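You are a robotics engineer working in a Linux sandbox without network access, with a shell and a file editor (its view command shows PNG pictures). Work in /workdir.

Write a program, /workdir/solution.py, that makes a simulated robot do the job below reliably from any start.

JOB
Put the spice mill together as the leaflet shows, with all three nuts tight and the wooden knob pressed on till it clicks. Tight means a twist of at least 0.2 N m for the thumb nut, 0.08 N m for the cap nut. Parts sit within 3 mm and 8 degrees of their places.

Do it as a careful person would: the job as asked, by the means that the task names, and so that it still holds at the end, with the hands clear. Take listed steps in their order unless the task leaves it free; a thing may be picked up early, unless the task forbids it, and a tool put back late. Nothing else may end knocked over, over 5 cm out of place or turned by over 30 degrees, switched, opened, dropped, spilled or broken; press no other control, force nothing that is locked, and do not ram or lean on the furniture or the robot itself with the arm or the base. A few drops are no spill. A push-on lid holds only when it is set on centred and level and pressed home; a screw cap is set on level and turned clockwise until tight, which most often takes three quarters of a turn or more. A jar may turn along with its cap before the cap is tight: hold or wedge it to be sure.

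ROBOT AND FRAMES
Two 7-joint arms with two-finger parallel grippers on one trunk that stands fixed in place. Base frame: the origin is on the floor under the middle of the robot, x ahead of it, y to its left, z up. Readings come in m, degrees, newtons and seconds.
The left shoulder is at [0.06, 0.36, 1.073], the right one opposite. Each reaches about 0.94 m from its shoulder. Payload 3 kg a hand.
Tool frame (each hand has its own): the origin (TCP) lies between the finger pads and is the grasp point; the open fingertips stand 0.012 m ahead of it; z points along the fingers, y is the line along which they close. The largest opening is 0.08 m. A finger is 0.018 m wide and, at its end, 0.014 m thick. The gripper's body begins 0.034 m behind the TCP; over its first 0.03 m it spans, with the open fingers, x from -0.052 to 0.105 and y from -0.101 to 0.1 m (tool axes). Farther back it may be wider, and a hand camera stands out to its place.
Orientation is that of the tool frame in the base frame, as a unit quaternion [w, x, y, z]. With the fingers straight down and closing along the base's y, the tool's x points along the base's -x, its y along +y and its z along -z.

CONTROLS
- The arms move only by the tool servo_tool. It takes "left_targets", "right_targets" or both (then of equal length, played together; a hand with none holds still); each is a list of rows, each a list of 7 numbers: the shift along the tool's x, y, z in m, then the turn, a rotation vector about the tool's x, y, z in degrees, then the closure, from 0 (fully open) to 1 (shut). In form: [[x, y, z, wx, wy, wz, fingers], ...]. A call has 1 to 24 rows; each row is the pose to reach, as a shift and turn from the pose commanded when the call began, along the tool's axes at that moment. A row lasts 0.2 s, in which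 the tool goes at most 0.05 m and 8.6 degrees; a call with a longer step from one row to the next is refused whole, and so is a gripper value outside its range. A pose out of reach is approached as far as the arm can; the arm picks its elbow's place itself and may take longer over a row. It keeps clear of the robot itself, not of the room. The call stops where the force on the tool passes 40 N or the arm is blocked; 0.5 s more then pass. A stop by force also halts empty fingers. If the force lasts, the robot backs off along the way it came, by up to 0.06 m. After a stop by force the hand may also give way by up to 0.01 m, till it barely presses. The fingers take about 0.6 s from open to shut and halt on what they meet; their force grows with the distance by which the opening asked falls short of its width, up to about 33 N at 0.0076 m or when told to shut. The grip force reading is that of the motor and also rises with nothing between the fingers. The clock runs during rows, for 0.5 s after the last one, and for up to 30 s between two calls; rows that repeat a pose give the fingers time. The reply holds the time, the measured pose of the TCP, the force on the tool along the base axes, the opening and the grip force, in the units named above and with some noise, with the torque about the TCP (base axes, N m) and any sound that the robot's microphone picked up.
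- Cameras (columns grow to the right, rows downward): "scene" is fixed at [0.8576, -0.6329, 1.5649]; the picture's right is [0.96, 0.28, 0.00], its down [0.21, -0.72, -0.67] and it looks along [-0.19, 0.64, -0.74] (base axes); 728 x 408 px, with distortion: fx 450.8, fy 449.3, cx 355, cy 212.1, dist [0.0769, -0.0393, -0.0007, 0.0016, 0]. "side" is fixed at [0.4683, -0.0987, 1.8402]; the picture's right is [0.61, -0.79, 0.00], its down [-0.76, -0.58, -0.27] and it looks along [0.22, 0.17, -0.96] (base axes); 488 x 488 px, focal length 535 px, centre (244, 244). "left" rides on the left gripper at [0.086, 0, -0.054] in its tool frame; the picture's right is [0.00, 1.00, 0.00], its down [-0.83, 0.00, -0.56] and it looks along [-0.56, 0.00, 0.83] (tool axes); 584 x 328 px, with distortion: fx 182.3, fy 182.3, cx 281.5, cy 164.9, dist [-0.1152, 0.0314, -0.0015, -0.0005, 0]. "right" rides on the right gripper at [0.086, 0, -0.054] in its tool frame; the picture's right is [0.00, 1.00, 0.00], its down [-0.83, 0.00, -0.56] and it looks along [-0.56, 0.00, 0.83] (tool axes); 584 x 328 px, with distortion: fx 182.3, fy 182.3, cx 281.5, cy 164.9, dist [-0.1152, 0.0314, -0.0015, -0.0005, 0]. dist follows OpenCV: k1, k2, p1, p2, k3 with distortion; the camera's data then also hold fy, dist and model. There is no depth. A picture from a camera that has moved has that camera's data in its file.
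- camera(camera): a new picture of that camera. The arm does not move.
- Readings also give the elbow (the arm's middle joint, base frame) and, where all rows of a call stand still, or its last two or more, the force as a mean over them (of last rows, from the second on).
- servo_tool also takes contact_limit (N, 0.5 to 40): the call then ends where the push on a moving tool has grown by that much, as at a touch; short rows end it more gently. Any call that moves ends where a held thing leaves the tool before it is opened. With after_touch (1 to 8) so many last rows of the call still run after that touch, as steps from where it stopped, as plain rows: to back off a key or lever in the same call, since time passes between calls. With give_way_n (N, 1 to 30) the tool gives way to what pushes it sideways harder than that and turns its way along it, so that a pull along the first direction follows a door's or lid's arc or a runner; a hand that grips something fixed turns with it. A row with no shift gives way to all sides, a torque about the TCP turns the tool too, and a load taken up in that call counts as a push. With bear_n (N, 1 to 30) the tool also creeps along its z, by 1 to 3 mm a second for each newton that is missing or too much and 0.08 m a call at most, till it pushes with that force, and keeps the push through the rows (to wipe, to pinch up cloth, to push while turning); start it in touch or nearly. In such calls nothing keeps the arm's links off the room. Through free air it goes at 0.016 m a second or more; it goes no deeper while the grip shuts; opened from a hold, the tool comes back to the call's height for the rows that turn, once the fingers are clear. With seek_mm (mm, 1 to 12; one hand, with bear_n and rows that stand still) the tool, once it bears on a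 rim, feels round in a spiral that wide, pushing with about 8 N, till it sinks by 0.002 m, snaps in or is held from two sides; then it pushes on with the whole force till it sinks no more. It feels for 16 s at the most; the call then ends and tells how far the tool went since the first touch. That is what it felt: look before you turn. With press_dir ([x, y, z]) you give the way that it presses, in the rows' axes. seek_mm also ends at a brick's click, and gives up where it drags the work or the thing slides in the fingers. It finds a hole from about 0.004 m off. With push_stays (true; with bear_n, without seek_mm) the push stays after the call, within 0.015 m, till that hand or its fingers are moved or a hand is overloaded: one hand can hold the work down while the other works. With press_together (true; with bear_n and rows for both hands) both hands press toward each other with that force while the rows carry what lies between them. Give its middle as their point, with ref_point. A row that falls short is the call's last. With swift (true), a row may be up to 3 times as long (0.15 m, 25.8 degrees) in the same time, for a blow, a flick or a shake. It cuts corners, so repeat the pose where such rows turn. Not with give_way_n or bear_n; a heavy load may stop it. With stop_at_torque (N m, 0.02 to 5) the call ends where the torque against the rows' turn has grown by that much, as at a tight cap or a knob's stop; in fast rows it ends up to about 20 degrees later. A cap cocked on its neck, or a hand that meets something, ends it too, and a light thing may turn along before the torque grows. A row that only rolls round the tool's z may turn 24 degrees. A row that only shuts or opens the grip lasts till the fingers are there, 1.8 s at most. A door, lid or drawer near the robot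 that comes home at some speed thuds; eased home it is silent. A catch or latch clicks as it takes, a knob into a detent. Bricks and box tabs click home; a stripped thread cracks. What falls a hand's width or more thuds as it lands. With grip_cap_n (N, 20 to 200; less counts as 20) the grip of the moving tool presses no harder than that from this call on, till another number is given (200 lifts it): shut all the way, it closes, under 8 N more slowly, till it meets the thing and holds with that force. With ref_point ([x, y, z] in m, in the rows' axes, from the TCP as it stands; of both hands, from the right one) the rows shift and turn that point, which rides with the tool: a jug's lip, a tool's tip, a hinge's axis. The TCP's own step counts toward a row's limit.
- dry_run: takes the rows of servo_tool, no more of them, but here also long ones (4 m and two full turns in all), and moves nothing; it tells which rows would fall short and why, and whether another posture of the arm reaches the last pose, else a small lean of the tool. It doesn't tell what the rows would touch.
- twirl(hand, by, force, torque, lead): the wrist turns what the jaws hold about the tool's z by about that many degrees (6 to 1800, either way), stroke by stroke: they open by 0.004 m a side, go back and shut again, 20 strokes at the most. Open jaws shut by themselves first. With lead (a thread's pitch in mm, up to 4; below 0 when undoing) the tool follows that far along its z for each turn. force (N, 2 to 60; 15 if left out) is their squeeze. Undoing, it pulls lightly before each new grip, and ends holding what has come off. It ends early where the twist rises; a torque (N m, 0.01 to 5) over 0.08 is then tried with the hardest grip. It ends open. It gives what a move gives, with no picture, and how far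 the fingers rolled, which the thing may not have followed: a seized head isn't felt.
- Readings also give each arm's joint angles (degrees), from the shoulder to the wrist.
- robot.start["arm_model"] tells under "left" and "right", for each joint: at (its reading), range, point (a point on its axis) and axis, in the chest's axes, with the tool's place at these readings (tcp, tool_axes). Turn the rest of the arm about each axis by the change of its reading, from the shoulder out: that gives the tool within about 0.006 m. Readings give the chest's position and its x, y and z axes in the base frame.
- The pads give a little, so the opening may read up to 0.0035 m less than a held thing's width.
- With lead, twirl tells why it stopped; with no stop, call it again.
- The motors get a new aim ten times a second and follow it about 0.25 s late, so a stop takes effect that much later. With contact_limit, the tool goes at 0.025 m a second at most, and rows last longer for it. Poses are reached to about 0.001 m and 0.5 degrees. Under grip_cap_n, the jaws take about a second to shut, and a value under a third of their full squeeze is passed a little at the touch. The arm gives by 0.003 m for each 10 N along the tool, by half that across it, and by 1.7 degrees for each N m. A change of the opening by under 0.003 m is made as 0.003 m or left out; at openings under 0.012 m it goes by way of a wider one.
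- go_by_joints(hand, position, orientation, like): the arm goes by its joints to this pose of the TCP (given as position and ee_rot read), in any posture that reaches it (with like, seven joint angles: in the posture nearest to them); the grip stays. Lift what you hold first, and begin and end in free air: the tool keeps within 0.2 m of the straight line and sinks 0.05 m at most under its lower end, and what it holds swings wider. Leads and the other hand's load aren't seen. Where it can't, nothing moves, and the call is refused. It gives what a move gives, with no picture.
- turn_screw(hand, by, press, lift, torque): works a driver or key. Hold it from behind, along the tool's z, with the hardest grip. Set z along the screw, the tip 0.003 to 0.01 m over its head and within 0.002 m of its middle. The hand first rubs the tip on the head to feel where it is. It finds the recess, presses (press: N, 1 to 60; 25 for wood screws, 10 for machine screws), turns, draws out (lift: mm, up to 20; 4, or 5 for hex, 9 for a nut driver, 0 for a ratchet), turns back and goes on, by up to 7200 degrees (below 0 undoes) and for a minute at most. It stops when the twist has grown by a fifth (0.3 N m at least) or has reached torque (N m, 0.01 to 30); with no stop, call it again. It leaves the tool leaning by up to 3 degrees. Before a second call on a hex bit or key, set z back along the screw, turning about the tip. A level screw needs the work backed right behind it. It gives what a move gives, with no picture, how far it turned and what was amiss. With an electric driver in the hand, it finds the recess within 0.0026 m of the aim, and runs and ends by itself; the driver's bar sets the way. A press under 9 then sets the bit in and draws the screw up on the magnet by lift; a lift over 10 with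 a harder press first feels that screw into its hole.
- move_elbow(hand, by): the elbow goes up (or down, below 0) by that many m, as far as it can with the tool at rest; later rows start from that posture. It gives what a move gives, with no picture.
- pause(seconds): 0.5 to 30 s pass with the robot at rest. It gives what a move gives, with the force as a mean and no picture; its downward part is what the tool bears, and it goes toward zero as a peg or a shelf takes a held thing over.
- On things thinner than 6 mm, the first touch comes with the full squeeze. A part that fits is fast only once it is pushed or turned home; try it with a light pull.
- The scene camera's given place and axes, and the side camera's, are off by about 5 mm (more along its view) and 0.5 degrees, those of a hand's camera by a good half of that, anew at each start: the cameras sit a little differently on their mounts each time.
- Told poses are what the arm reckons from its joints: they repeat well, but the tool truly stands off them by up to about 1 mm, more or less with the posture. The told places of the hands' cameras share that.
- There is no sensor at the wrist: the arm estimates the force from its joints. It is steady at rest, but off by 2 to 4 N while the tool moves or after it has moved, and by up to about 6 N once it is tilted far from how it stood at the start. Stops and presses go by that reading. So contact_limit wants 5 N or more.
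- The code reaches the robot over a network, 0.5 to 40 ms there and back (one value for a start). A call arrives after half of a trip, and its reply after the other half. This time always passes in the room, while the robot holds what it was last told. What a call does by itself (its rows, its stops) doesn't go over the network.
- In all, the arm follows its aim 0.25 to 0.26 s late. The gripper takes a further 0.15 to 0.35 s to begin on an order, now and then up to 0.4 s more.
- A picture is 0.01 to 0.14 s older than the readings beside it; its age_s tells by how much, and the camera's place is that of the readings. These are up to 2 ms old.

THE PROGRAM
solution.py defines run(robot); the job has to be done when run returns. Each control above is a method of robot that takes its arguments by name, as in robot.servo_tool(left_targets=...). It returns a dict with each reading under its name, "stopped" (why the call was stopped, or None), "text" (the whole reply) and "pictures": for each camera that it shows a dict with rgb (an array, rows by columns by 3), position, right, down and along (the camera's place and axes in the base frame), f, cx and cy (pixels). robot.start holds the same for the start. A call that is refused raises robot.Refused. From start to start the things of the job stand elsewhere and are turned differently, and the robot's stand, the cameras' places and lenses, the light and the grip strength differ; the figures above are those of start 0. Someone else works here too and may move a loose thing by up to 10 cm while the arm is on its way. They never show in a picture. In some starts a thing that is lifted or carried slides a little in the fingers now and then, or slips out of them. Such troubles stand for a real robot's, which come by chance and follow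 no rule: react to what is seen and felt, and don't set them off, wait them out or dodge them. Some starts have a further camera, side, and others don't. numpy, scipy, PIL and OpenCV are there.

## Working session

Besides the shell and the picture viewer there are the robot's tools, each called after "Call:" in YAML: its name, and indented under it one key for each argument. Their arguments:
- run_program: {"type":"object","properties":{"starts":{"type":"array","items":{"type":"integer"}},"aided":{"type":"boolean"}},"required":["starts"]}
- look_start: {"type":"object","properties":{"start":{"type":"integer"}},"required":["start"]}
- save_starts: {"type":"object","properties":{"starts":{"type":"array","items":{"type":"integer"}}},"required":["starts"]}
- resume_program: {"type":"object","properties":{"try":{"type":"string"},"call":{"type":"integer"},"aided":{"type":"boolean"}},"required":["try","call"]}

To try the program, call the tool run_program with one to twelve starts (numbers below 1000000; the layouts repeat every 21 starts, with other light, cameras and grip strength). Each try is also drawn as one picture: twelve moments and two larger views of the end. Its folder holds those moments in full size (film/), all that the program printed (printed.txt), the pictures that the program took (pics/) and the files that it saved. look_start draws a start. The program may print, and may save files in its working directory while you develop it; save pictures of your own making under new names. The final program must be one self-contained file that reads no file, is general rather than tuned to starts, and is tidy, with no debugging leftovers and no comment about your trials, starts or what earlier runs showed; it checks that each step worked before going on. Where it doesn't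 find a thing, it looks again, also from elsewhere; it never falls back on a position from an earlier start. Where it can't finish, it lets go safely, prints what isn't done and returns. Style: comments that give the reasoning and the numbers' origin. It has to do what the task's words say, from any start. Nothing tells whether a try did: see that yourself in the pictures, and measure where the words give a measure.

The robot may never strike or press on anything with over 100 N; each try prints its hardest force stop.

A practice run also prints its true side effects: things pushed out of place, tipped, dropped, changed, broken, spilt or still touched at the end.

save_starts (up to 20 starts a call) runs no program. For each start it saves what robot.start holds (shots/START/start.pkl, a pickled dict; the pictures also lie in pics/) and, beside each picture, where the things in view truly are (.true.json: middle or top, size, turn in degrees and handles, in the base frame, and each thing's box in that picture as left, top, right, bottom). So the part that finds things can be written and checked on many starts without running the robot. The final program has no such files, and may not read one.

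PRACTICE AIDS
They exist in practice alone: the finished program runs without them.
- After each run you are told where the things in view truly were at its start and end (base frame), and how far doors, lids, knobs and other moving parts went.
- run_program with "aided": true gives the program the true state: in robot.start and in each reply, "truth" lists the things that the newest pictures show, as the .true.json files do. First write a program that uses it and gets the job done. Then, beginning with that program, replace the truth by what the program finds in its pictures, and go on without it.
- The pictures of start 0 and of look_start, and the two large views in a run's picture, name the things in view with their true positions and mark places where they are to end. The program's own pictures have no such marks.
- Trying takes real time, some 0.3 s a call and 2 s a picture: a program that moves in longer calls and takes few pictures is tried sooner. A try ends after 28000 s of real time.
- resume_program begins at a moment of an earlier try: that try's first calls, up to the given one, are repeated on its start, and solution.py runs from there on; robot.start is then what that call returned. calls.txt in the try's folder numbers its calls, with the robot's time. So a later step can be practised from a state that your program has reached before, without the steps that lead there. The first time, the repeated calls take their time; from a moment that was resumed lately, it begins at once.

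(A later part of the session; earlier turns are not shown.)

Call:
run_program:
  starts: [1012,1013,1014,1015,1016,1017,1018,1019,1020]

```text
start 1012: the program ran to its end; ended at 1618 s after 753 calls; force stops 0; side effects: none; picture: runs/047_start1012/film.png
truly, at the start (base frame, m): mill case middle [0.781, 0.046, 0.82], turned -77.0 degrees; spice drawer middle [0.625, 0.243, 0.761], turned -98.0 degrees; mill shaft middle [0.783, 0.222, 0.813], turned -73.0 degrees; cone burr middle [0.743, 0.308, 0.752], turned -103.0 degrees; ring burr middle [0.636, 0.344, 0.75], turned -124.0 degrees; brass hopper middle [0.904, 0.304, 0.761], turned -94.0 degrees; iron bridge middle [0.837, -0.152, 0.745], turned -76.0 degrees; bronze bush middle [0.756, -0.101, 0.75], turned -107.0 degrees; spacer ring middle [0.761, -0.155, 0.746], turned -105.0 degrees; crank arm middle [0.661, -0.038, 0.753], turned -79.0 degrees; thumb nut middle [0.777, -0.223, 0.748], turned -108.0 degrees; thumb nut middle [0.813, -0.312, 0.748], turned -85.0 degrees; cap nut middle [0.899, -0.299, 0.751], turned -82.0 degrees; wooden knob middle [0.714, -0.3, 0.757], turned -122.0 degrees; shaft holder middle [0.783, 0.222, 0.753], turned -73.0 degrees
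truly, at the end (base frame, m): mill case middle [0.756, 0.052, 0.82], turned -78.0 degrees; spice drawer middle [0.733, 0.047, 0.775], turned -78.0 degrees; mill shaft middle [0.757, 0.052, 0.866], turned -78.0 degrees; cone burr middle [0.756, 0.052, 0.836], turned -137.0 degrees; ring burr middle [0.757, 0.052, 0.834], turned 162.0 degrees; brass hopper middle [0.758, 0.052, 0.858], turned -17.0 degrees; iron bridge middle [0.757, 0.053, 0.885], turned 102.0 degrees; bronze bush middle [0.757, 0.052, 0.89], turned -123.0 degrees; spacer ring middle [0.757, 0.052, 0.906], turned -69.0 degrees; crank arm middle [0.766, 0.011, 0.924], turned -78.0 degrees; thumb nut middle [0.767, 0.003, 0.897], turned -91.0 degrees; thumb nut middle [0.746, 0.101, 0.897], turned -58.0 degrees; cap nut middle [0.757, 0.052, 0.933], turned -17.0 degrees; wooden knob middle [0.775, -0.032, 0.937], turned -100.0 degrees; shaft holder middle [0.783, 0.222, 0.753], turned -73.0 degrees; star knob middle [0.67, 0.695, 0.751], turned -90.0 degrees
setback: the hopper is not where it was
the spice mill is put together

start 1013: the program ran to its end; ended at 2224 s after 1157 calls; force stops 0; side effects: none; picture: runs/047_start1013/film.png
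truly, at the start (base frame, m): mill case middle [0.753, 0.057, 0.82], turned -62.0 degrees; spice drawer middle [0.71, 0.221, 0.761], turned -78.0 degrees; mill shaft middle [0.82, 0.206, 0.813], turned -84.0 degrees; cone burr middle [0.786, 0.339, 0.752], turned -98.0 degrees; ring burr middle [0.687, 0.362, 0.75], turned -66.0 degrees; brass hopper middle [0.923, 0.3, 0.761], turned -82.0 degrees; iron bridge middle [0.824, -0.135, 0.745], turned -97.0 degrees; bronze bush middle [0.698, -0.092, 0.75], turned -70.0 degrees; spacer ring middle [0.761, -0.154, 0.746], turned -90.0 degrees; crank arm middle [0.593, -0.068, 0.753], turned -84.0 degrees; thumb nut middle [0.725, -0.216, 0.748], turned -115.0 degrees; thumb nut middle [0.779, -0.279, 0.748], turned -67.0 degrees; cap nut middle [0.727, -0.298, 0.751], turned -105.0 degrees; wooden knob middle [0.661, -0.181, 0.757], turned -62.0 degrees; shaft holder middle [0.82, 0.206, 0.753], turned -84.0 degrees
truly, at the end (base frame, m): mill case middle [0.746, 0.058, 0.82], turned -63.0 degrees; spice drawer middle [0.725, 0.048, 0.775], turned -63.0 degrees; mill shaft middle [0.746, 0.059, 0.866], turned 117.0 degrees; cone burr middle [0.746, 0.059, 0.836], turned 61.0 degrees; ring burr middle [0.746, 0.059, 0.834], turned -123.0 degrees; brass hopper middle [0.746, 0.058, 0.858], turned -72.0 degrees; iron bridge middle [0.746, 0.058, 0.885], turned -62.0 degrees; bronze bush middle [0.746, 0.059, 0.89], turned -48.0 degrees; spacer ring middle [0.746, 0.059, 0.906], turned -61.0 degrees; crank arm middle [0.765, 0.022, 0.924], turned -63.0 degrees; thumb nut middle [0.769, 0.014, 0.897], turned -95.0 degrees; thumb nut middle [0.723, 0.103, 0.897], turned -64.0 degrees; cap nut middle [0.746, 0.059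, 0.933], turned -21.0 degrees; wooden knob middle [0.785, -0.017, 0.937], turned -65.0 degrees; star knob middle [0.67, 0.695, 0.751], turned -90.0 degrees
setback: the left arm was held up on its way, or lost its load
setback: the cone is not where it was
setback: the left arm was held up on its way, or lost its load
setback: the left arm was held up on its way, or lost its load
setback: the right arm was held up on its way, or lost its load
the spice mill is put together

start 1014: the program ran to its end; ended at 1321 s after 897 calls; force stops 0; side effects: none; picture: runs/047_start1014/film.png
truly, at the start (base frame, m): mill case middle [0.777, 0.089, 0.82], turned -90.0 degrees; spice drawer middle [0.662, 0.221, 0.761], turned -85.0 degrees; mill shaft middle [0.776, 0.228, 0.813], turned -83.0 degrees; cone burr middle [0.758, 0.311, 0.752], turned -67.0 degrees; ring burr middle [0.709, 0.404, 0.75], turned -92.0 degrees; brass hopper middle [0.9, 0.318, 0.761], turned -89.0 degrees; iron bridge middle [0.857, -0.1, 0.745], turned -103.0 degrees; bronze bush middle [0.786, -0.108, 0.75], turned -94.0 degrees; spacer ring middle [0.731, -0.034, 0.746], turned -121.0 degrees; crank arm middle [0.708, -0.131, 0.753], turned -101.0 degrees; thumb nut middle [0.792, -0.202, 0.748], turned -110.0 degrees; thumb nut middle [0.857, -0.308, 0.748], turned -66.0 degrees; cap nut middle [0.717, -0.232, 0.751], turned -94.0 degrees; wooden knob middle [0.779, -0.283, 0.757], turned -108.0 degrees; shaft holder middle [0.776, 0.228, 0.753], turned -83.0 degrees
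truly, at the end (base frame, m): mill case middle [0.777, 0.089, 0.82], turned -90.0 degrees; spice drawer middle [0.753, 0.088, 0.775], turned -90.0 degrees; mill shaft middle [0.777, 0.089, 0.866], turned -49.0 degrees; cone burr middle [0.777, 0.089, 0.836], turned -109.0 degrees; ring burr middle [0.777, 0.089, 0.834], turned -151.0 degrees; brass hopper middle [0.777, 0.088, 0.858], turned -96.0 degrees; iron bridge middle [0.776, 0.088, 0.885], turned -90.0 degrees; bronze bush middle [0.777, 0.089, 0.89], turned -74.0 degrees; spacer ring middle [0.731, -0.034, 0.746], turned -121.0 degrees; crank arm middle [0.708, -0.131, 0.753], turned -101.0 degrees; thumb nut middle [0.631, 0.115, 0.748], turned -89.0 degrees; thumb nut middle [0.779, -0.004, 0.748], turned -51.0 degrees; cap nut middle [0.717, -0.232, 0.751], turned -94.0 degrees; wooden knob middle [0.779, -0.283, 0.757], turned -108.0 degrees; shaft holder middle [0.776, 0.227, 0.753], turned -83.0 degrees; star knob middle [0.67, 0.695, 0.751], turned -90.0 degrees
setback: the right arm was held up on its way, or lost its load
setback: the right arm was held up on its way, or lost its load
setback: the right arm was held up on its way, or lost its load
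setback: the thumb nut is not where it was
setback: the thumb nut is not where it was
setback: the thumb nut is not where it was
setback: the thumb nut is not where it was
setback: the thumb nut is not where it was
setback: the thumb nut is not where it was
not done: mount the thumb nut; mount the second thumb nut; tighten the second thumb nut; tighten the thumb nut; mount the spacer; mount the crank; mount the cap nut; tighten the cap nut; set the knob on; press the knob home; turn the crank along the bridge

start 1015: the program ran to its end; ended at 1525 s after 711 calls; force stops 0; side effects: none; picture: runs/047_start1015/film.png
truly, at the start (base frame, m): mill case middle [0.804, 0.091, 0.82], turned -88.0 degrees; spice drawer middle [0.648, 0.158, 0.761], turned -100.0 degrees; mill shaft middle [0.811, 0.232, 0.813], turned -64.0 degrees; cone burr middle [0.741, 0.319, 0.752], turned -102.0 degrees; ring burr middle [0.689, 0.374, 0.75], turned -90.0 degrees; brass hopper middle [0.841, 0.363, 0.761], turned -89.0 degrees; iron bridge middle [0.848, -0.106, 0.745], turned -94.0 degrees; bronze bush middle [0.784, -0.06, 0.75], turned -78.0 degrees; spacer ring middle [0.686, -0.107, 0.746], turned -117.0 degrees; crank arm middle [0.622, -0.004, 0.753], turned -70.0 degrees; thumb nut middle [0.789, -0.205, 0.748], turned -108.0 degrees; thumb nut middle [0.825, -0.329, 0.748], turned -62.0 degrees; cap nut middle [0.777, -0.273, 0.751], turned -110.0 degrees; wooden knob middle [0.677, -0.219, 0.757], turned -120.0 degrees; shaft holder middle [0.811, 0.232, 0.753], turned -64.0 degrees
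truly, at the end (base frame, m): mill case middle [0.789, 0.096, 0.82], turned -92.0 degrees; spice drawer middle [0.766, 0.097, 0.775], turned -92.0 degrees; mill shaft middle [0.79, 0.096, 0.866], turned -92.0 degrees; cone burr middle [0.79, 0.096, 0.836], turned -152.0 degrees; ring burr middle [0.79, 0.096, 0.834], turned -152.0 degrees; brass hopper middle [0.79, 0.095, 0.858], turned -108.0 degrees; iron bridge middle [0.79, 0.096, 0.885], turned 88.0 degrees; bronze bush middle [0.79, 0.096, 0.89], turned -107.0 degrees; spacer ring middle [0.79, 0.096, 0.906], turned -86.0 degrees; crank arm middle [0.788, 0.054, 0.924], turned -93.0 degrees; thumb nut middle [0.788, 0.046, 0.897], turned -102.0 degrees; thumb nut middle [0.791, 0.146, 0.897], turned -16.0 degrees; cap nut middle [0.79, 0.096, 0.933], turned -39.0 degrees; wooden knob middle [0.786, 0.011, 0.937], turned -89.0 degrees; star knob middle [0.67, 0.695, 0.751], turned -90.0 degrees; shaft holder middle [0.811, 0.232, 0.753], turned -64.0 degrees
the spice mill is put together

start 1016: the program ran to its end; ended at 1604 s after 790 calls; force stops 0; side effects: none; picture: runs/047_start1016/film.png
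truly, at the start (base frame, m): mill case middle [0.751, 0.073, 0.82], turned -98.0 degrees; spice drawer middle [0.623, 0.218, 0.761], turned -96.0 degrees; mill shaft middle [0.792, 0.242, 0.813], turned -67.0 degrees; cone burr middle [0.772, 0.356, 0.752], turned -71.0 degrees; ring burr middle [0.653, 0.362, 0.75], turned -61.0 degrees; brass hopper middle [0.88, 0.366, 0.761], turned -111.0 degrees; iron bridge middle [0.822, -0.152, 0.745], turned -78.0 degrees; bronze bush middle [0.641, 0.056, 0.75], turned -74.0 degrees; spacer ring middle [0.74, -0.092, 0.746], turned -68.0 degrees; crank arm middle [0.612, -0.132, 0.753], turned -123.0 degrees; thumb nut middle [0.737, -0.208, 0.748], turned -69.0 degrees; thumb nut middle [0.702, -0.287, 0.748], turned -73.0 degrees; cap nut middle [0.799, -0.249, 0.751], turned -88.0 degrees; wooden knob middle [0.665, -0.215, 0.757], turned -103.0 degrees; shaft holder middle [0.792, 0.242, 0.753], turned -67.0 degrees
truly, at the end (base frame, m): mill case middle [0.751, 0.073, 0.82], turned -98.0 degrees; spice drawer middle [0.727, 0.076, 0.775], turned -98.0 degrees; mill shaft middle [0.751, 0.073, 0.866], turned -98.0 degrees; cone burr middle [0.751, 0.073, 0.836], turned -94.0 degrees; ring burr middle [0.75, 0.073, 0.834], turned -158.0 degrees; brass hopper middle [0.751, 0.072, 0.858], turned -136.0 degrees; iron bridge middle [0.751, 0.072, 0.885], turned -98.0 degrees; bronze bush middle [0.752, 0.073, 0.89], turned -82.0 degrees; spacer ring middle [0.752, 0.073, 0.906], turned -73.0 degrees; crank arm middle [0.745, 0.032, 0.924], turned -99.0 degrees; thumb nut middle [0.757, 0.122, 0.897], turned -22.0 degrees; thumb nut middle [0.744, 0.023, 0.897], turned -84.0 degrees; cap nut middle [0.752,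 0.073, 0.933], turned -54.0 degrees; wooden knob middle [0.739, -0.011, 0.937], turned -90.0 degrees; shaft holder middle [0.791, 0.242, 0.753], turned -67.0 degrees; star knob middle [0.67, 0.695, 0.751], turned -90.0 degrees
setback: the cone is not where it was
setback: the left arm was held up on its way, or lost its load
the spice mill is put together

start 1017: the program ran to its end; ended at 1928 s after 1047 calls; force stops 0; side effects: mill knob on the floor; picture: runs/047_start1017/film.png
truly, at the start (base frame, m): mill case middle [0.755, 0.069, 0.82], turned -78.0 degrees; spice drawer middle [0.715, 0.216, 0.761], turned -81.0 degrees; mill shaft middle [0.827, 0.252, 0.813], turned -81.0 degrees; cone burr middle [0.758, 0.294, 0.752], turned -63.0 degrees; ring burr middle [0.599, 0.306, 0.75], turned -68.0 degrees; brass hopper middle [0.873, 0.372, 0.761], turned -53.0 degrees; iron bridge middle [0.826, -0.152, 0.745], turned -89.0 degrees; bronze bush middle [0.641, -0.026, 0.75], turned -105.0 degrees; spacer ring middle [0.756, -0.172, 0.746], turned -95.0 degrees; crank arm middle [0.676, -0.133, 0.753], turned -114.0 degrees; thumb nut middle [0.768, -0.232, 0.748], turned -91.0 degrees; thumb nut middle [0.803, -0.341, 0.748], turned -78.0 degrees; cap nut middle [0.878, -0.292, 0.751], turned -114.0 degrees; wooden knob middle [0.578, -0.151, 0.757], turned -100.0 degrees
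truly, at the end (base frame, m): mill case middle [0.755, 0.069, 0.82], turned -78.0 degrees; spice drawer middle [0.732, 0.065, 0.775], turned -78.0 degrees; mill shaft middle [0.756, 0.069, 0.866], turned -141.0 degrees; cone burr middle [0.755, 0.069, 0.836], turned -142.0 degrees; ring burr middle [0.755, 0.07, 0.834], turned -78.0 degrees; brass hopper middle [0.756, 0.069, 0.858], turned -71.0 degrees; iron bridge middle [0.756, 0.07, 0.885], turned -78.0 degrees; bronze bush middle [0.756, 0.07, 0.89], turned -92.0 degrees; spacer ring middle [0.756, 0.07, 0.906], turned -62.0 degrees; crank arm middle [0.764, 0.028, 0.924], turned -80.0 degrees; thumb nut middle [0.765, 0.02, 0.897], turned -77.0 degrees; thumb nut middle [0.745, 0.118, 0.897], turned -86.0 degrees; cap nut middle [0.757, 0.069, 0.933], turned -115.0 degrees; wooden knob middle [0.491, -0.132, 0.012], turned -68.0 degrees; star knob middle [0.67, 0.695, 0.751], turned -90.0 degrees; shaft holder middle [0.827, 0.252, 0.753], turned -81.0 degrees
setback: the right arm was held up on its way, or lost its load
setback: the left arm was held up on its way, or lost its load
setback: not found: knob
setback: not found: knob
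setback: the knob was not found
setback: the knob was not found
setback: the knob was not found
setback: the knob was not found
setback: the knob was not found
not done: set the knob on; press the knob home; turn the crank along the bridge

start 1018: the program ran to its end; ended at 1633 s after 794 calls; force stops 0; side effects: none; picture: runs/047_start1018/film.png
truly, at the start (base frame, m): mill case middle [0.785, 0.053, 0.82], turned -77.0 degrees; spice drawer middle [0.68, 0.251, 0.761], turned -87.0 degrees; mill shaft middle [0.83, 0.245, 0.813], turned -105.0 degrees; cone burr middle [0.753, 0.379, 0.752], turned -83.0 degrees; ring burr middle [0.621, 0.374, 0.75], turned -68.0 degrees; brass hopper middle [0.856, 0.352, 0.761], turned -80.0 degrees; iron bridge middle [0.832, -0.15, 0.745], turned -91.0 degrees; bronze bush middle [0.703, -0.092, 0.75], turned -118.0 degrees; spacer ring middle [0.751, -0.121, 0.746], turned -106.0 degrees; crank arm middle [0.6, -0.024, 0.753], turned -91.0 degrees; thumb nut middle [0.775, -0.237, 0.748], turned -105.0 degrees; thumb nut middle [0.649, -0.297, 0.748], turned -107.0 degrees; cap nut middle [0.72, -0.285, 0.751], turned -81.0 degrees; wooden knob middle [0.721, -0.178, 0.757], turned -96.0 degrees
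truly, at the end (base frame, m): mill case middle [0.758, 0.054, 0.82], turned -78.0 degrees; spice drawer middle [0.734, 0.049, 0.775], turned -78.0 degrees; mill shaft middle [0.758, 0.054, 0.866], turned -80.0 degrees; cone burr middle [0.758, 0.054, 0.836], turned -75.0 degrees; ring burr middle [0.758, 0.054, 0.834], turned -138.0 degrees; brass hopper middle [0.758, 0.053, 0.858], turned -95.0 degrees; iron bridge middle [0.758, 0.053, 0.885], turned -78.0 degrees; bronze bush middle [0.758, 0.054, 0.89], turned -114.0 degrees; spacer ring middle [0.758, 0.054, 0.906], turned -37.0 degrees; crank arm middle [0.767, 0.012, 0.924], turned -78.0 degrees; thumb nut middle [0.768, 0.005, 0.897], turned -106.0 degrees; thumb nut middle [0.747, 0.103, 0.897], turned -92.0 degrees; cap nut middle [0.758, 0.053, 0.933], turned 3.0 degrees; wooden knob middle [0.775, -0.031, 0.936], turned -85.0 degrees; star knob middle [0.67, 0.695, 0.751], turned -90.0 degrees; shaft holder middle [0.83, 0.245, 0.753], turned -105.0 degrees
the spice mill is put together

start 1019: the program ran to its end; ended at 1717 s after 957 calls; force stops 0; side effects: none; picture: runs/047_start1019/film.png
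truly, at the start (base frame, m): mill case middle [0.795, 0.034, 0.82], turned -101.0 degrees; spice drawer middle [0.677, 0.175, 0.761], turned -91.0 degrees; mill shaft middle [0.856, 0.184, 0.813], turned -81.0 degrees; cone burr middle [0.648, 0.342, 0.752], turned -113.0 degrees; ring burr middle [0.771, 0.251, 0.75], turned -78.0 degrees; brass hopper middle [0.899, 0.317, 0.761], turned -88.0 degrees; iron bridge middle [0.837, -0.158, 0.745], turned -109.0 degrees; bronze bush middle [0.711, -0.089, 0.75], turned -93.0 degrees; spacer ring middle [0.666, -0.156, 0.746], turned -117.0 degrees; crank arm middle [0.628, -0.062, 0.753], turned -111.0 degrees; thumb nut middle [0.764, -0.213, 0.748], turned -101.0 degrees; thumb nut middle [0.845, -0.332, 0.748], turned -89.0 degrees; cap nut middle [0.763, -0.284, 0.751], turned -60.0 degrees; wooden knob middle [0.677, -0.229, 0.757], turned -95.0 degrees; shaft holder middle [0.856, 0.184, 0.753], turned -81.0 degrees
truly, at the end (base frame, m): mill case middle [0.773, 0.037, 0.82], turned -103.0 degrees; spice drawer middle [0.75, 0.043, 0.775], turned -103.0 degrees; mill shaft middle [0.773, 0.038, 0.866], turned -103.0 degrees; cone burr middle [0.773, 0.037, 0.836], turned -162.0 degrees; ring burr middle [0.773, 0.038, 0.834], turned -103.0 degrees; brass hopper middle [0.772, 0.037, 0.858], turned -108.0 degrees; iron bridge middle [0.773, 0.037, 0.885], turned -103.0 degrees; bronze bush middle [0.773, 0.038, 0.89], turned -117.0 degrees; spacer ring middle [0.773, 0.038, 0.906], turned -109.0 degrees; crank arm middle [0.764, -0.003, 0.924], turned -102.0 degrees; thumb nut middle [0.762, -0.011, 0.897], turned -106.0 degrees; thumb nut middle [0.784, 0.086, 0.897], turned -96.0 degrees; cap nut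 middle [0.773, 0.037, 0.933], turned -28.0 degrees; wooden knob middle [0.755, -0.046, 0.937], turned -84.0 degrees; star knob middle [0.67, 0.695, 0.751], turned -90.0 degrees
setback: the knob is not where it was
the spice mill is put together

start 1020: the program ran to its end; ended at 1642 s after 857 calls; force stops 0; side effects: none; picture: runs/047_start1020/film.png
truly, at the start (base frame, m): mill case middle [0.758, 0.096, 0.82], turned -81.0 degrees; spice drawer middle [0.68, 0.249, 0.761], turned -93.0 degrees; mill shaft middle [0.807, 0.235, 0.813], turned -112.0 degrees; cone burr middle [0.754, 0.332, 0.752], turned -117.0 degrees; ring burr middle [0.688, 0.324, 0.75], turned -88.0 degrees; brass hopper middle [0.837, 0.358, 0.761], turned -87.0 degrees; iron bridge middle [0.829, -0.134, 0.745], turned -96.0 degrees; bronze bush middle [0.874, -0.036, 0.75], turned -125.0 degrees; spacer ring middle [0.707, -0.038, 0.746], turned -114.0 degrees; crank arm middle [0.613, -0.043, 0.753], turned -80.0 degrees; thumb nut middle [0.716, -0.226, 0.748], turned -71.0 degrees; thumb nut middle [0.798, -0.294, 0.748], turned -125.0 degrees; cap nut middle [0.782, -0.239, 0.751], turned -59.0 degrees; wooden knob middle [0.627, -0.163, 0.757], turned -73.0 degrees; shaft holder middle [0.807, 0.235, 0.753], turned -112.0 degrees
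truly, at the end (base frame, m): mill case middle [0.758, 0.096, 0.82], turned -81.0 degrees; spice drawer middle [0.734, 0.092, 0.775], turned -81.0 degrees; mill shaft middle [0.758, 0.096, 0.866], turned -80.0 degrees; cone burr middle [0.758, 0.096, 0.836], turned -82.0 degrees; ring burr middle [0.758, 0.096, 0.834], turned -140.0 degrees; brass hopper middle [0.758, 0.095, 0.858], turned -108.0 degrees; iron bridge middle [0.758, 0.095, 0.885], turned -81.0 degrees; bronze bush middle [0.758, 0.096, 0.89], turned -155.0 degrees; spacer ring middle [0.758, 0.095, 0.906], turned -95.0 degrees; crank arm middle [0.765, 0.055, 0.924], turned -80.0 degrees; thumb nut middle [0.75, 0.145, 0.897], turned -64.0 degrees; thumb nut middle [0.765, 0.046, 0.897], turned -102.0 degrees; cap nut middle [0.758, 0.096, 0.933], turned 44.0 degrees; wooden knob middle [0.772, 0.012, 0.937], turned -64.0 degrees; star knob middle [0.67, 0.695, 0.751], turned -90.0 degrees; shaft holder middle [0.807, 0.235, 0.753], turned -112.0 degrees
the spice mill is put together
```

```bash
cd /workdir && cat src/j_job.py
```

```text
def spiral(step, rings):
    """Offsets round a point, nearest first."""
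    return [heading(360 * (k + 0.5 * ring) / (6 * ring)) * step * ring for ring in range(1, rings + 1) for k in range(6 * ring)]


class Job(Hands):
    """The steps of the leaflet."""

    def draw_case(self):
        """Nuts are turned by the upright left hand, which reaches 795 mm from its shoulder. While a stud stands farther off,
        slide the case nearer by the wall beside the drawer's slot: pulled higher up, it would tip."""
        def reach(shift):
            hovers = self.case.pose([[STUDS[0], 0, 216], [STUDS[1], 0, 216], [0, 0, 248]])
            return max(stretch(self.arms[0].shoulder, Pose(point + shift, pointing(0))) for point in hovers)

        for _ in range(3):
            if reach(0) < 714:
                return
            case, fixed = self.case.pose, cKDTree(self.cloud(self.case, *self.movable()))
            plate, out = case(CASE.skin[CASE.skin[:, 2] < 30]), -case.R[:, 1]
            shifts = (heading(way) * by for by in range(6, 130, 3) for way in (160, 170, 150, 180, 190, 200))
            shift = next((shift for shift in shifts if reach(shift) < 709 and fixed.query(plate + shift)[0].min() > 5), None)
            if shift is None:
                break
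            # At these tilts the fingers get so far into the slot, under its upper edge.
            pinch = [case @ Pose([x, depth - 52, 30.7], pointing(90, tilt)) for x in (-45.4, 45.4) for tilt, depth in ((55, 8), (50, 6))]
            options = [(0, arm, 56, [tool, tool.shifted(shift), tool.shifted(shift + out * 30)]) for arm in self.arms for tool in pinch]
            arm, _, grip = self.open_way(self.case, options, np.vstack([plate + shift * share for share in (0.3, 0.6, 1, 1.3)]), out)
            self.note("draw", arm, shift, 0, grip)
            arm.fingers(56)
            self.travel(arm, (case @ grip).shifted(out * 45 + Z * 20), case @ grip, (case @ grip).shifted(shift + out * 45))
            self.see_case(arm.look())
            grip = self.case.pose @ grip
            if arm.move(grip.shifted(out * 30), grip, step=5, contact_limit=7):
                # The case takes 14 N or more to slide, and lags by the arm's give. A slight lift takes some weight off it.
                arm.fingers(0)
                if arm.move(grip.shifted(Z * 1.5), step=1, contact_limit=15):
                    arm.move(grip.shifted(shift + 5 * unit(shift) + Z * 1.5), step=2, contact_limit=33)
                arm.fingers(56)
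                self.note("drawn", arm, shift, arm.pose.p - grip.p)
                self.move_case(self.case.pose.shifted((arm.pose.p - grip.p) * [1, 1, 0] - 2 * unit(shift)))
            arm.withdraw(out * 30)
            arm.withdraw(out * 15 + Z * 20)
            self.see_case(self.overlook(arm, 60), 12)
        if reach(0) >= 714:
            raise Mishap("the case stands too far off")

    def gauge(self, arm, level):
        """Find how far the shaft has slid down in the fingers, which pictures show poorly: stand it on the point level."""
        tool = Pose(level, (arm.pose @ arm.held).R) @ arm.held.inverse()
        above = tool.shifted(Z * 45)
        arm.move(arm.pose.shifted(Z * (above.p[2] - arm.pose.p[2])), above, step=5, contact_limit=10)
        slid = self.lower(arm, tool)
        self.note("gauge", arm, slid)
        arm.held = arm.pose.inverse() @ (arm.pose @ arm.held).shifted(-Z * slid)
        arm.move(arm.pose.shifted(Z * 30))

    def feel_in(self, arm, goal, level=None):
        """Lower the held part to goal. Where it catches, try again a little to the side or, if it is keyed, turned.
        With level, a flat place near by, first make sure that it has not just slid in the fingers."""
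        part = arm.load
        tool = goal.shifted(Z * part.short) @ arm.held.inverse()
        lift = 13 if part.shape is KNOB else 2  # the crank's end springs back up
        rings = 5 if part.taken_from.lean > 12 else 3  # a shaft that was taken from the table may lean in the fingers
        over, lowest, trials = part.entry + 2 - part.short - lift, np.inf, [(np.zeros(3), 0)]
        for _ in range(100):
            offset, spin = trials.pop(0)
            aim = tool.turned(Z, spin, goal.p).shifted(offset)
            arm.settle(aim.shifted(Z * (over + lift)), 0.5)
            over = self.lower(arm, aim)
            self.note("insert", arm, part, over + part.short, offset, spin)
            if part.shape is KNOB and offset.any() and over < -1.7:
                break  # the crank doesn't hold it back: it has gone down beside the pin
            if over < 0.6 * (part.ledge - part.short):
                return
            if level is not None:
                self.gauge(arm, level)
                return self.feel_in(arm, goal)
            if over < lowest - 3:
                # The fits leave half a millimetre all round, which steps of 0.9 mm can't miss.
                keyed = part.shape in (CONE, CRANK) and over + part.short < part.ledge + 6
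                lowest, trials = over, [(offset, spin + by) for by in (10, -10, 20, -20, 30) if keyed] + [(offset + by, spin) for by in spiral(0.9, rings)]
            arm.move(arm.pose.shifted(Z * lift))
            if not trials:
                break
        raise Mishap(f"the {part.name} does not go onto its place")

    def mount(self, part):
        """Bring part down the shaft, a stud or the crank's pin to its seat."""
        if part.seated:
            return
        goal = self.case.pose @ self.seat_of(part)
        if part.shape is CRANK:
            goal = min((goal.turned(Z, spin) for spin in (0, -60, 60)), key=lambda goal: self.fence(goal)[0])
        plan = self.fetch(part, goal.shifted(Z * part.short))
        arm = plan.arm
        tool = plan.goal @ arm.held.inverse()
        hover = tool.shifted(Z * (part.entry + 8 - part.short))
        self.travel(arm, hover.shifted(Z * 16), tool)
        arm.move(hover, step=5, contact_limit=7)
        self.sight(arm)
        # Of all the turns at which the part fits, take the nearest to how it is held.
        seat = self.case.pose @ self.seat_of(part)
        spin = (arm.pose @ arm.held).yaw - seat.yaw
        self.feel_in(arm, seat.turned(Z, spin - wrap(spin, 60 if part.shape is CRANK else part.period)),
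                     self.case.pose([0, -41, 84]) if part.shape is SHAFT else None)
        self.release(arm)
        self.inspect(arm, part, expected=True)
        if not part.seated:
            raise Mishap(f"the {part.name} is not down on its place")
        if part.shape is CONE:
            self.parts["shaft"].pose = Pose.upright(self.parts["shaft"].pose.p, part.pose.yaw)

    def slide_in(self, drawer):
        """Slide the drawer most of the way into its slot."""
        def tool(across, out, up, tip=0):
            return self.case.pose @ drawer.seat.shifted([across, -out, up]).turned(X, tip) @ arm.held.inverse()

        if drawer.seated:
            return
        case = self.case.pose
        lane = np.vstack([(case @ drawer.seat.shifted(-Y * out))(DRAWER.skin) for out in (120, 92, 52)])
        self.clear_way(lane, drawer)
        arm = self.fetch(drawer, case @ drawer.seat.shifted(-Y * 14), -case.R[:, 1], lane).arm
        self.travel(arm, tool(0, 90, 12), tool(0, 90, 0), tool(0, 0, 0))
        self.sight(arm)
        # The slot is hardly 1.5 mm higher than the drawer, so its far end, tipped down by a degree, rides in on the base plate.
        for across, up in ((0, 0), (0.9, 0), (-0.9, 0), (0, -1), (0, 1), (1.8, 0), (-1.8, 0), (1, -1), (-1, -1), (1, 1), (-1, 1), (0, 2), (0, -2)):
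            arm.settle(tool(across, 86, up + 0.8, -1), 0.5)
            entered = arm.move(tool(across, 72, up + 0.8, -1), step=2.5, contact_limit=6)
            self.note("slide", arm, drawer, entered, across, up)
            if arm.lost:
                raise Mishap("the drawer was lost")
            # The fingers stand 10 mm ahead of the drawer's front panel, so they let go 14 mm out.
            for _ in range(3 * entered):
                if arm.move(tool(across, 14, up + 0.2), step=4, contact_limit=7):
                    break
            self.note("slid", arm, drawer, (self.case.pose @ drawer.seat).inverse()((arm.pose @ arm.held).p))
            if flat(arm.pose.p - tool(across, 14, 0).p) < 20:
                drawer.seated = True
                return self.release(arm, -case.R[:, 1], 40)
        arm.move(tool(0, 90, 2), step=4, contact_limit=10)
        raise Mishap("the drawer does not go into its slot")

    def push_home(self, drawer):
        """Push the drawer's front panel, on both sides of its knob, until the case stops it."""
        into, touch = self.case.pose.R[:, 1], drawer.seat @ Pose([0, -25.5, 36], pointing(90, 45))
        arm = min(self.arms, key=lambda arm: strain(arm, self.case.pose @ touch) + 5 * (arm not in self.working))
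        arm.fingers(36)
        self.travel(arm, (self.case.pose @ touch).shifted(-into * 50), self.case.pose @ touch)
        self.see_case(arm.look())
        home = self.case.pose @ touch
        for _ in range(3):
            arm.move(home.shifted(into * 3), step=3, contact_limit=6)
            out = (home.p - arm.pose.p) @ into
            self.note("pushed", arm, drawer, out)
            arm.move(arm.pose.shifted(-into * 8))
            if out < 1.5:
                break
        drawer.pose = (self.case.pose @ drawer.seat).shifted(-into * max(out, 0))
        arm.withdraw(-into * 20)
        if out > 2.5:
            raise Mishap("the drawer is not home")

    def over_nut(self, nut, toward, alone=True):
        """Bring the upright left hand's open fingers round nut, with the camera toward that bearing."""
        arm = self.arms[0]
        arm.fingers(36)
        tool = Pose(nut.pose([0, 0, 17]), pointing(toward))
        (self.travel if alone else self.go)(arm, tool.shifted(Z * 43), tool)
        self.see_case(arm.look())
        self.confirm(arm, nut, 2.5)
        tool = Pose(nut.pose([0, 0, 17]), tool.R)
        if not arm.move(tool, step=5, contact_limit=7):
            raise Mishap(f"the fingers did not get round the {nut.name}")
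        arm.settle(tool, 0.4)
        return arm

    def run_down(self, arm, nut, least, stroke):
        """Turn nut down its thread, 6 turns of 1 mm, until the twist has twice in a row passed least (N m)."""
        upright, stops, begun = arm.pose.R, 0, nut.turned
        while stops < 2 or nut.turned < 1800:
            if stops > 3 or nut.turned > max(begun, 2160) + 2400:
                raise Mishap(f"the {nut.name} does not come tight")
            # A third more than least is asked, and a tenth more if the grip or the crank's hexagon won't bear that.
            # While the nut runs freely a light squeeze does, which drags the mill about less.
            arm.reply = self.robot.twirl(hand=arm.name, by=float(np.clip(2050 - nut.turned, 90, stroke)), lead=1.0,
                                         force=15 if nut.turned < 2000 else 60, torque=least * (1.35 if nut.turned < 3300 else 1.1))
            self.note("twirl", arm, nut.turned)
            stops = stops + 1 if "torque asked" in str(arm.reply["stopped"]) else 0
            nut.turned += max(arm.reply.get("fingers rolled", 0), 10)
            nut.pose = Pose([*nut.pose.p[:2], TABLE + nut.seat.p[2] + max(6 - nut.turned / 360, 0)])
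            arm.move(Pose(nut.pose([0, 0, 17]), upright), contact_limit=10)
        arm.withdraw(Z * 45)

    def tighten_thumb_nut(self, nut):
        self.run_down(self.over_nut(nut, bearing(nut.pose.p - self.arms[0].shoulder) + 130), nut, 0.2, 900)

    def fence(self, crank):
        """The cost and the pose of the right hand round the end of a crank at that pose. Its wrist bends best
        at 45 degrees to the line from its shoulder, and up to 24 degrees off the crank its fingertips clear the bar."""
        shoulder = self.arms[1].shoulder
        poses = {skew: Pose.upright(crank([85, 0, -2]), crank.yaw + skew) @ Pose(X * 5, pointing(0, -55)) for skew in range(-24, 25, 4)}
        return min(((abs(wrap(pose.yaw - bearing(shoulder - crank.p) - 45)) / 5 + abs(skew) / 10 + max(stretch(shoulder, pose) - 690, 0), pose)
                    for skew, pose in poses.items()), key=lambda option: option[0])

    def tighten_cap_nut(self, cap):
        """The shaft would turn along with the cap nut, so the right hand has the crank's end between its fingers.
        It comes from the side and low: until the cap nut is down, that end hangs by up to 19 mm."""
        right, crank = self.arms[1], self.parts["crank"]
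        right.fingers(70)
        self.find_crank(right)
        fence = self.fence(crank.pose)[1]
        out = heading(fence.yaw)
        self.travel(right, fence.shifted(out * 25 + Z * 40), fence)
        if not right.move(fence, step=5, contact_limit=7):
            raise Mishap("the fingers did not get round the crank")
        right.fingers(26)
        self.note("fenced", right)
        self.working = list(self.arms)
        # Strokes of a quarter turn keep the two hands' cameras apart.
        self.run_down(self.over_nut(cap, fence.yaw + 225, alone=False), cap, 0.08, 90)
        right.fingers(50)
        right.withdraw(out * 40)

    def aim(self, crank):
        """Carry the crank's end, by its pin or its knob, round until it points along the bridge, as on the leaflet."""
        def grasped(hold, by=0.0):
            return crank.pose.turned(Z, by) @ hold.tool

        knob = self.parts["knob"]
        self.find_crank(self.working[0])
        by, cloud = wrap(self.case.pose.yaw - crank.pose.yaw), self.cloud(crank, knob)
        width, height = (25.8, 41) if knob.seated else (5.9, 27)
        holds = [hold for toward in ALL_ROUND for hold in pinches(width, (85, 0, height), (35, 25), [0], toward)]
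        cost, arm, hold = min(((hold.cost + max(effort(arm, grasped(hold, angle), width + 16, cloud) for angle in (0, by / 2, by)), arm, hold)
                               for arm in self.arms for hold in holds), key=lambda option: option[0])
        self.note("aim", arm, by, cost)
        if cost == np.inf:
            raise Mishap("no hand can get at the crank")
        for tolerance in (1, 1.3, 2, 4):  # a degree is 1.5 mm at the knob
            arm.fingers(width + 16)
            self.travel(arm, grasped(hold).shifted(Z * 35), grasped(hold), grasped(hold, by))
            self.see_crank(self.see_case(arm.look()), 5)
            by = wrap(self.case.pose.yaw - crank.pose.yaw)
            self.note("aim", by)
            if abs(by) < tolerance:
                return
            if not arm.move(grasped(hold), step=5, contact_limit=7):
                raise Mishap("the fingers did not get round the crank's end")
            arm.fingers(0)
            # The shaft lags by the 10 degrees of slack in the crank's hexagon; going past the mark and back lines it up too.
            stops = [0, by - 10, by + 10, by] if abs(by) > 6 else [0, by]
            arm.play([grasped(hold, angle) for a, b in zip(stops, stops[1:]) for angle in np.linspace(a, b, int(abs(b - a) / 3) + 2)[1:]], contact_limit=15)
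            arm.settle(grasped(hold, by), 0.4)
            self.turn_crank(crank.pose.turned(Z, wrap(arm.winding(arm.pose) - arm.winding(grasped(hold)))))
            self.note("aimed", arm)
            arm.fingers(width + 16)
            arm.withdraw(Z * 35)
        raise Mishap("the crank does not stay where it is turned")

    def set_knob(self, knob):
        """Turn the crank to its place and put the knob on. The knob and its shadow hide the pin, so that is measured beforehand."""
        if knob.pose is not None and not self.over_seat(knob):
            self.aim(self.parts["crank"])
        self.arms[0].heard = self.arms[1].heard = ""
        self.mount(knob)

    def press(self, knob):
        """Press on the knob's top with the shut fingertips until it clicks; in a grip it would slide first."""
        crank, arm = self.parts["crank"], self.arms[1]
        arm.fingers(0)
        self.find_crank(arm)
        # The tilted fingertips' lowest edge lies along the crank, because the knob's top leans out by 6 mm as the crank gives.
        touch, outward = on_edge(knob.pose([0, 0, 38]), pointing(crank.pose.yaw + 90, 25)), crank.pose.R[:, 0]
        self.travel(arm, touch.shifted(Z * 15), touch)
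        arm.move(touch.shifted(Z * 2), step=5, contact_limit=7)
        way = [touch.shifted(outward * min(depth / 2, 6) - Z * depth) for depth in range(0, 34, 2)]
        for force in (22, 30, 34):
            if not any("snap" in each.heard for each in self.arms):
                arm.play(way, contact_limit=force)
                self.note("press", arm, arm.pose.p - touch.p)
                arm.move(way[6], touch.shifted(Z * 2), step=3)
        arm.withdraw(Z * 30)
        if not any("snap" in each.heard for each in self.arms):
            raise Mishap("the knob did not click")

    def let_go(self):
        """Put back what is held, take note of what was lost, and lift the open hands."""
        for arm in list(self.working):
            arm.reply = self.robot.pause(seconds=0.5)
            part = arm.load
            if part and not arm.lost:
                if part.shape is SHAFT and part.taken_from.lean < 12:
                    self.travel(arm, part.taken_from.shifted(Z * 50) @ arm.held.inverse())
                    self.confirm(arm, self.parts["holder"], 8)
                    self.feel_in(arm, Pose(self.parts["holder"].pose([0, 0, 7]), part.taken_from.R), self.parts["holder"].pose([18, 0, 26]))
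                    self.release(arm)
                else:
                    self.set_down(arm, part.taken_from)
                part.astray = True
                continue
            if part:
                arm.load, part.pose, part.astray = None, arm.pose @ arm.held, True
                if not self.over_seat(part):
                    part.pose = None
            arm.fingers(arm.width + 8)
            if arm.pose.p[2] < 1000:
                arm.withdraw(Z * 45)

    def attempt(self, step, *things):
        """Do a step. After a mishap, look the table over anew and try again."""
        self.arms[0].stalls = self.arms[1].stalls = 0
        for self.setbacks in range(8):
            try:
                if self.setbacks:
                    self.let_go()
                    self.stir()
                if self.setbacks or self.ground is None:
                    self.survey()
                step(*things)
                return True
            except Exception as mishap:  # also a refused call, or a fit that a poor picture has left without edges
                self.note("mishap", mishap)
                print(f"setback: {mishap}")
        return False

    def steps(self):
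        """What is to be done, in the leaflet's order: a description, a method and its arguments."""
        part = self.parts
        yield "bring the case within reach", self.draw_case
        yield "slide the drawer in", self.slide_in, part["drawer"]
        yield "push the drawer home", self.push_home, part["drawer"]
        for name in ("shaft", "cone", "ring", "hopper", "bridge", "bush", "thumb nut", "second thumb nut"):
            yield f"mount the {name}", self.mount, part[name]
        for name in ("second thumb nut", "thumb nut"):
            yield f"tighten the {name}", self.tighten_thumb_nut, part[name]
        for name in ("spacer", "crank", "cap nut"):
            yield f"mount the {name}", self.mount, part[name]
        yield "tighten the cap nut", self.tighten_cap_nut, part["cap nut"]
        yield "set the knob on", self.set_knob, part["knob"]
        yield "press the knob home", self.press, part["knob"]
        yield "turn the crank along the bridge", self.aim, part["crank"]

    def finish(self):
        """Leave with empty hands, clear of the table."""
        for _ in range(3):
            try:
                self.let_go()
                return [self.park(arm) for arm in list(self.working)]
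            except Exception as mishap:
                print(f"setback: {mishap}")


def run(robot):
    job = Job(robot)
    steps = list(job.steps())
    while steps and job.attempt(*steps[0][1:]):
        job.note("done", steps[0])
        steps.pop(0)
    job.finish()
    print("not done: " + "; ".join(step[0] for step in steps) if steps else "the spice mill is put together")
```

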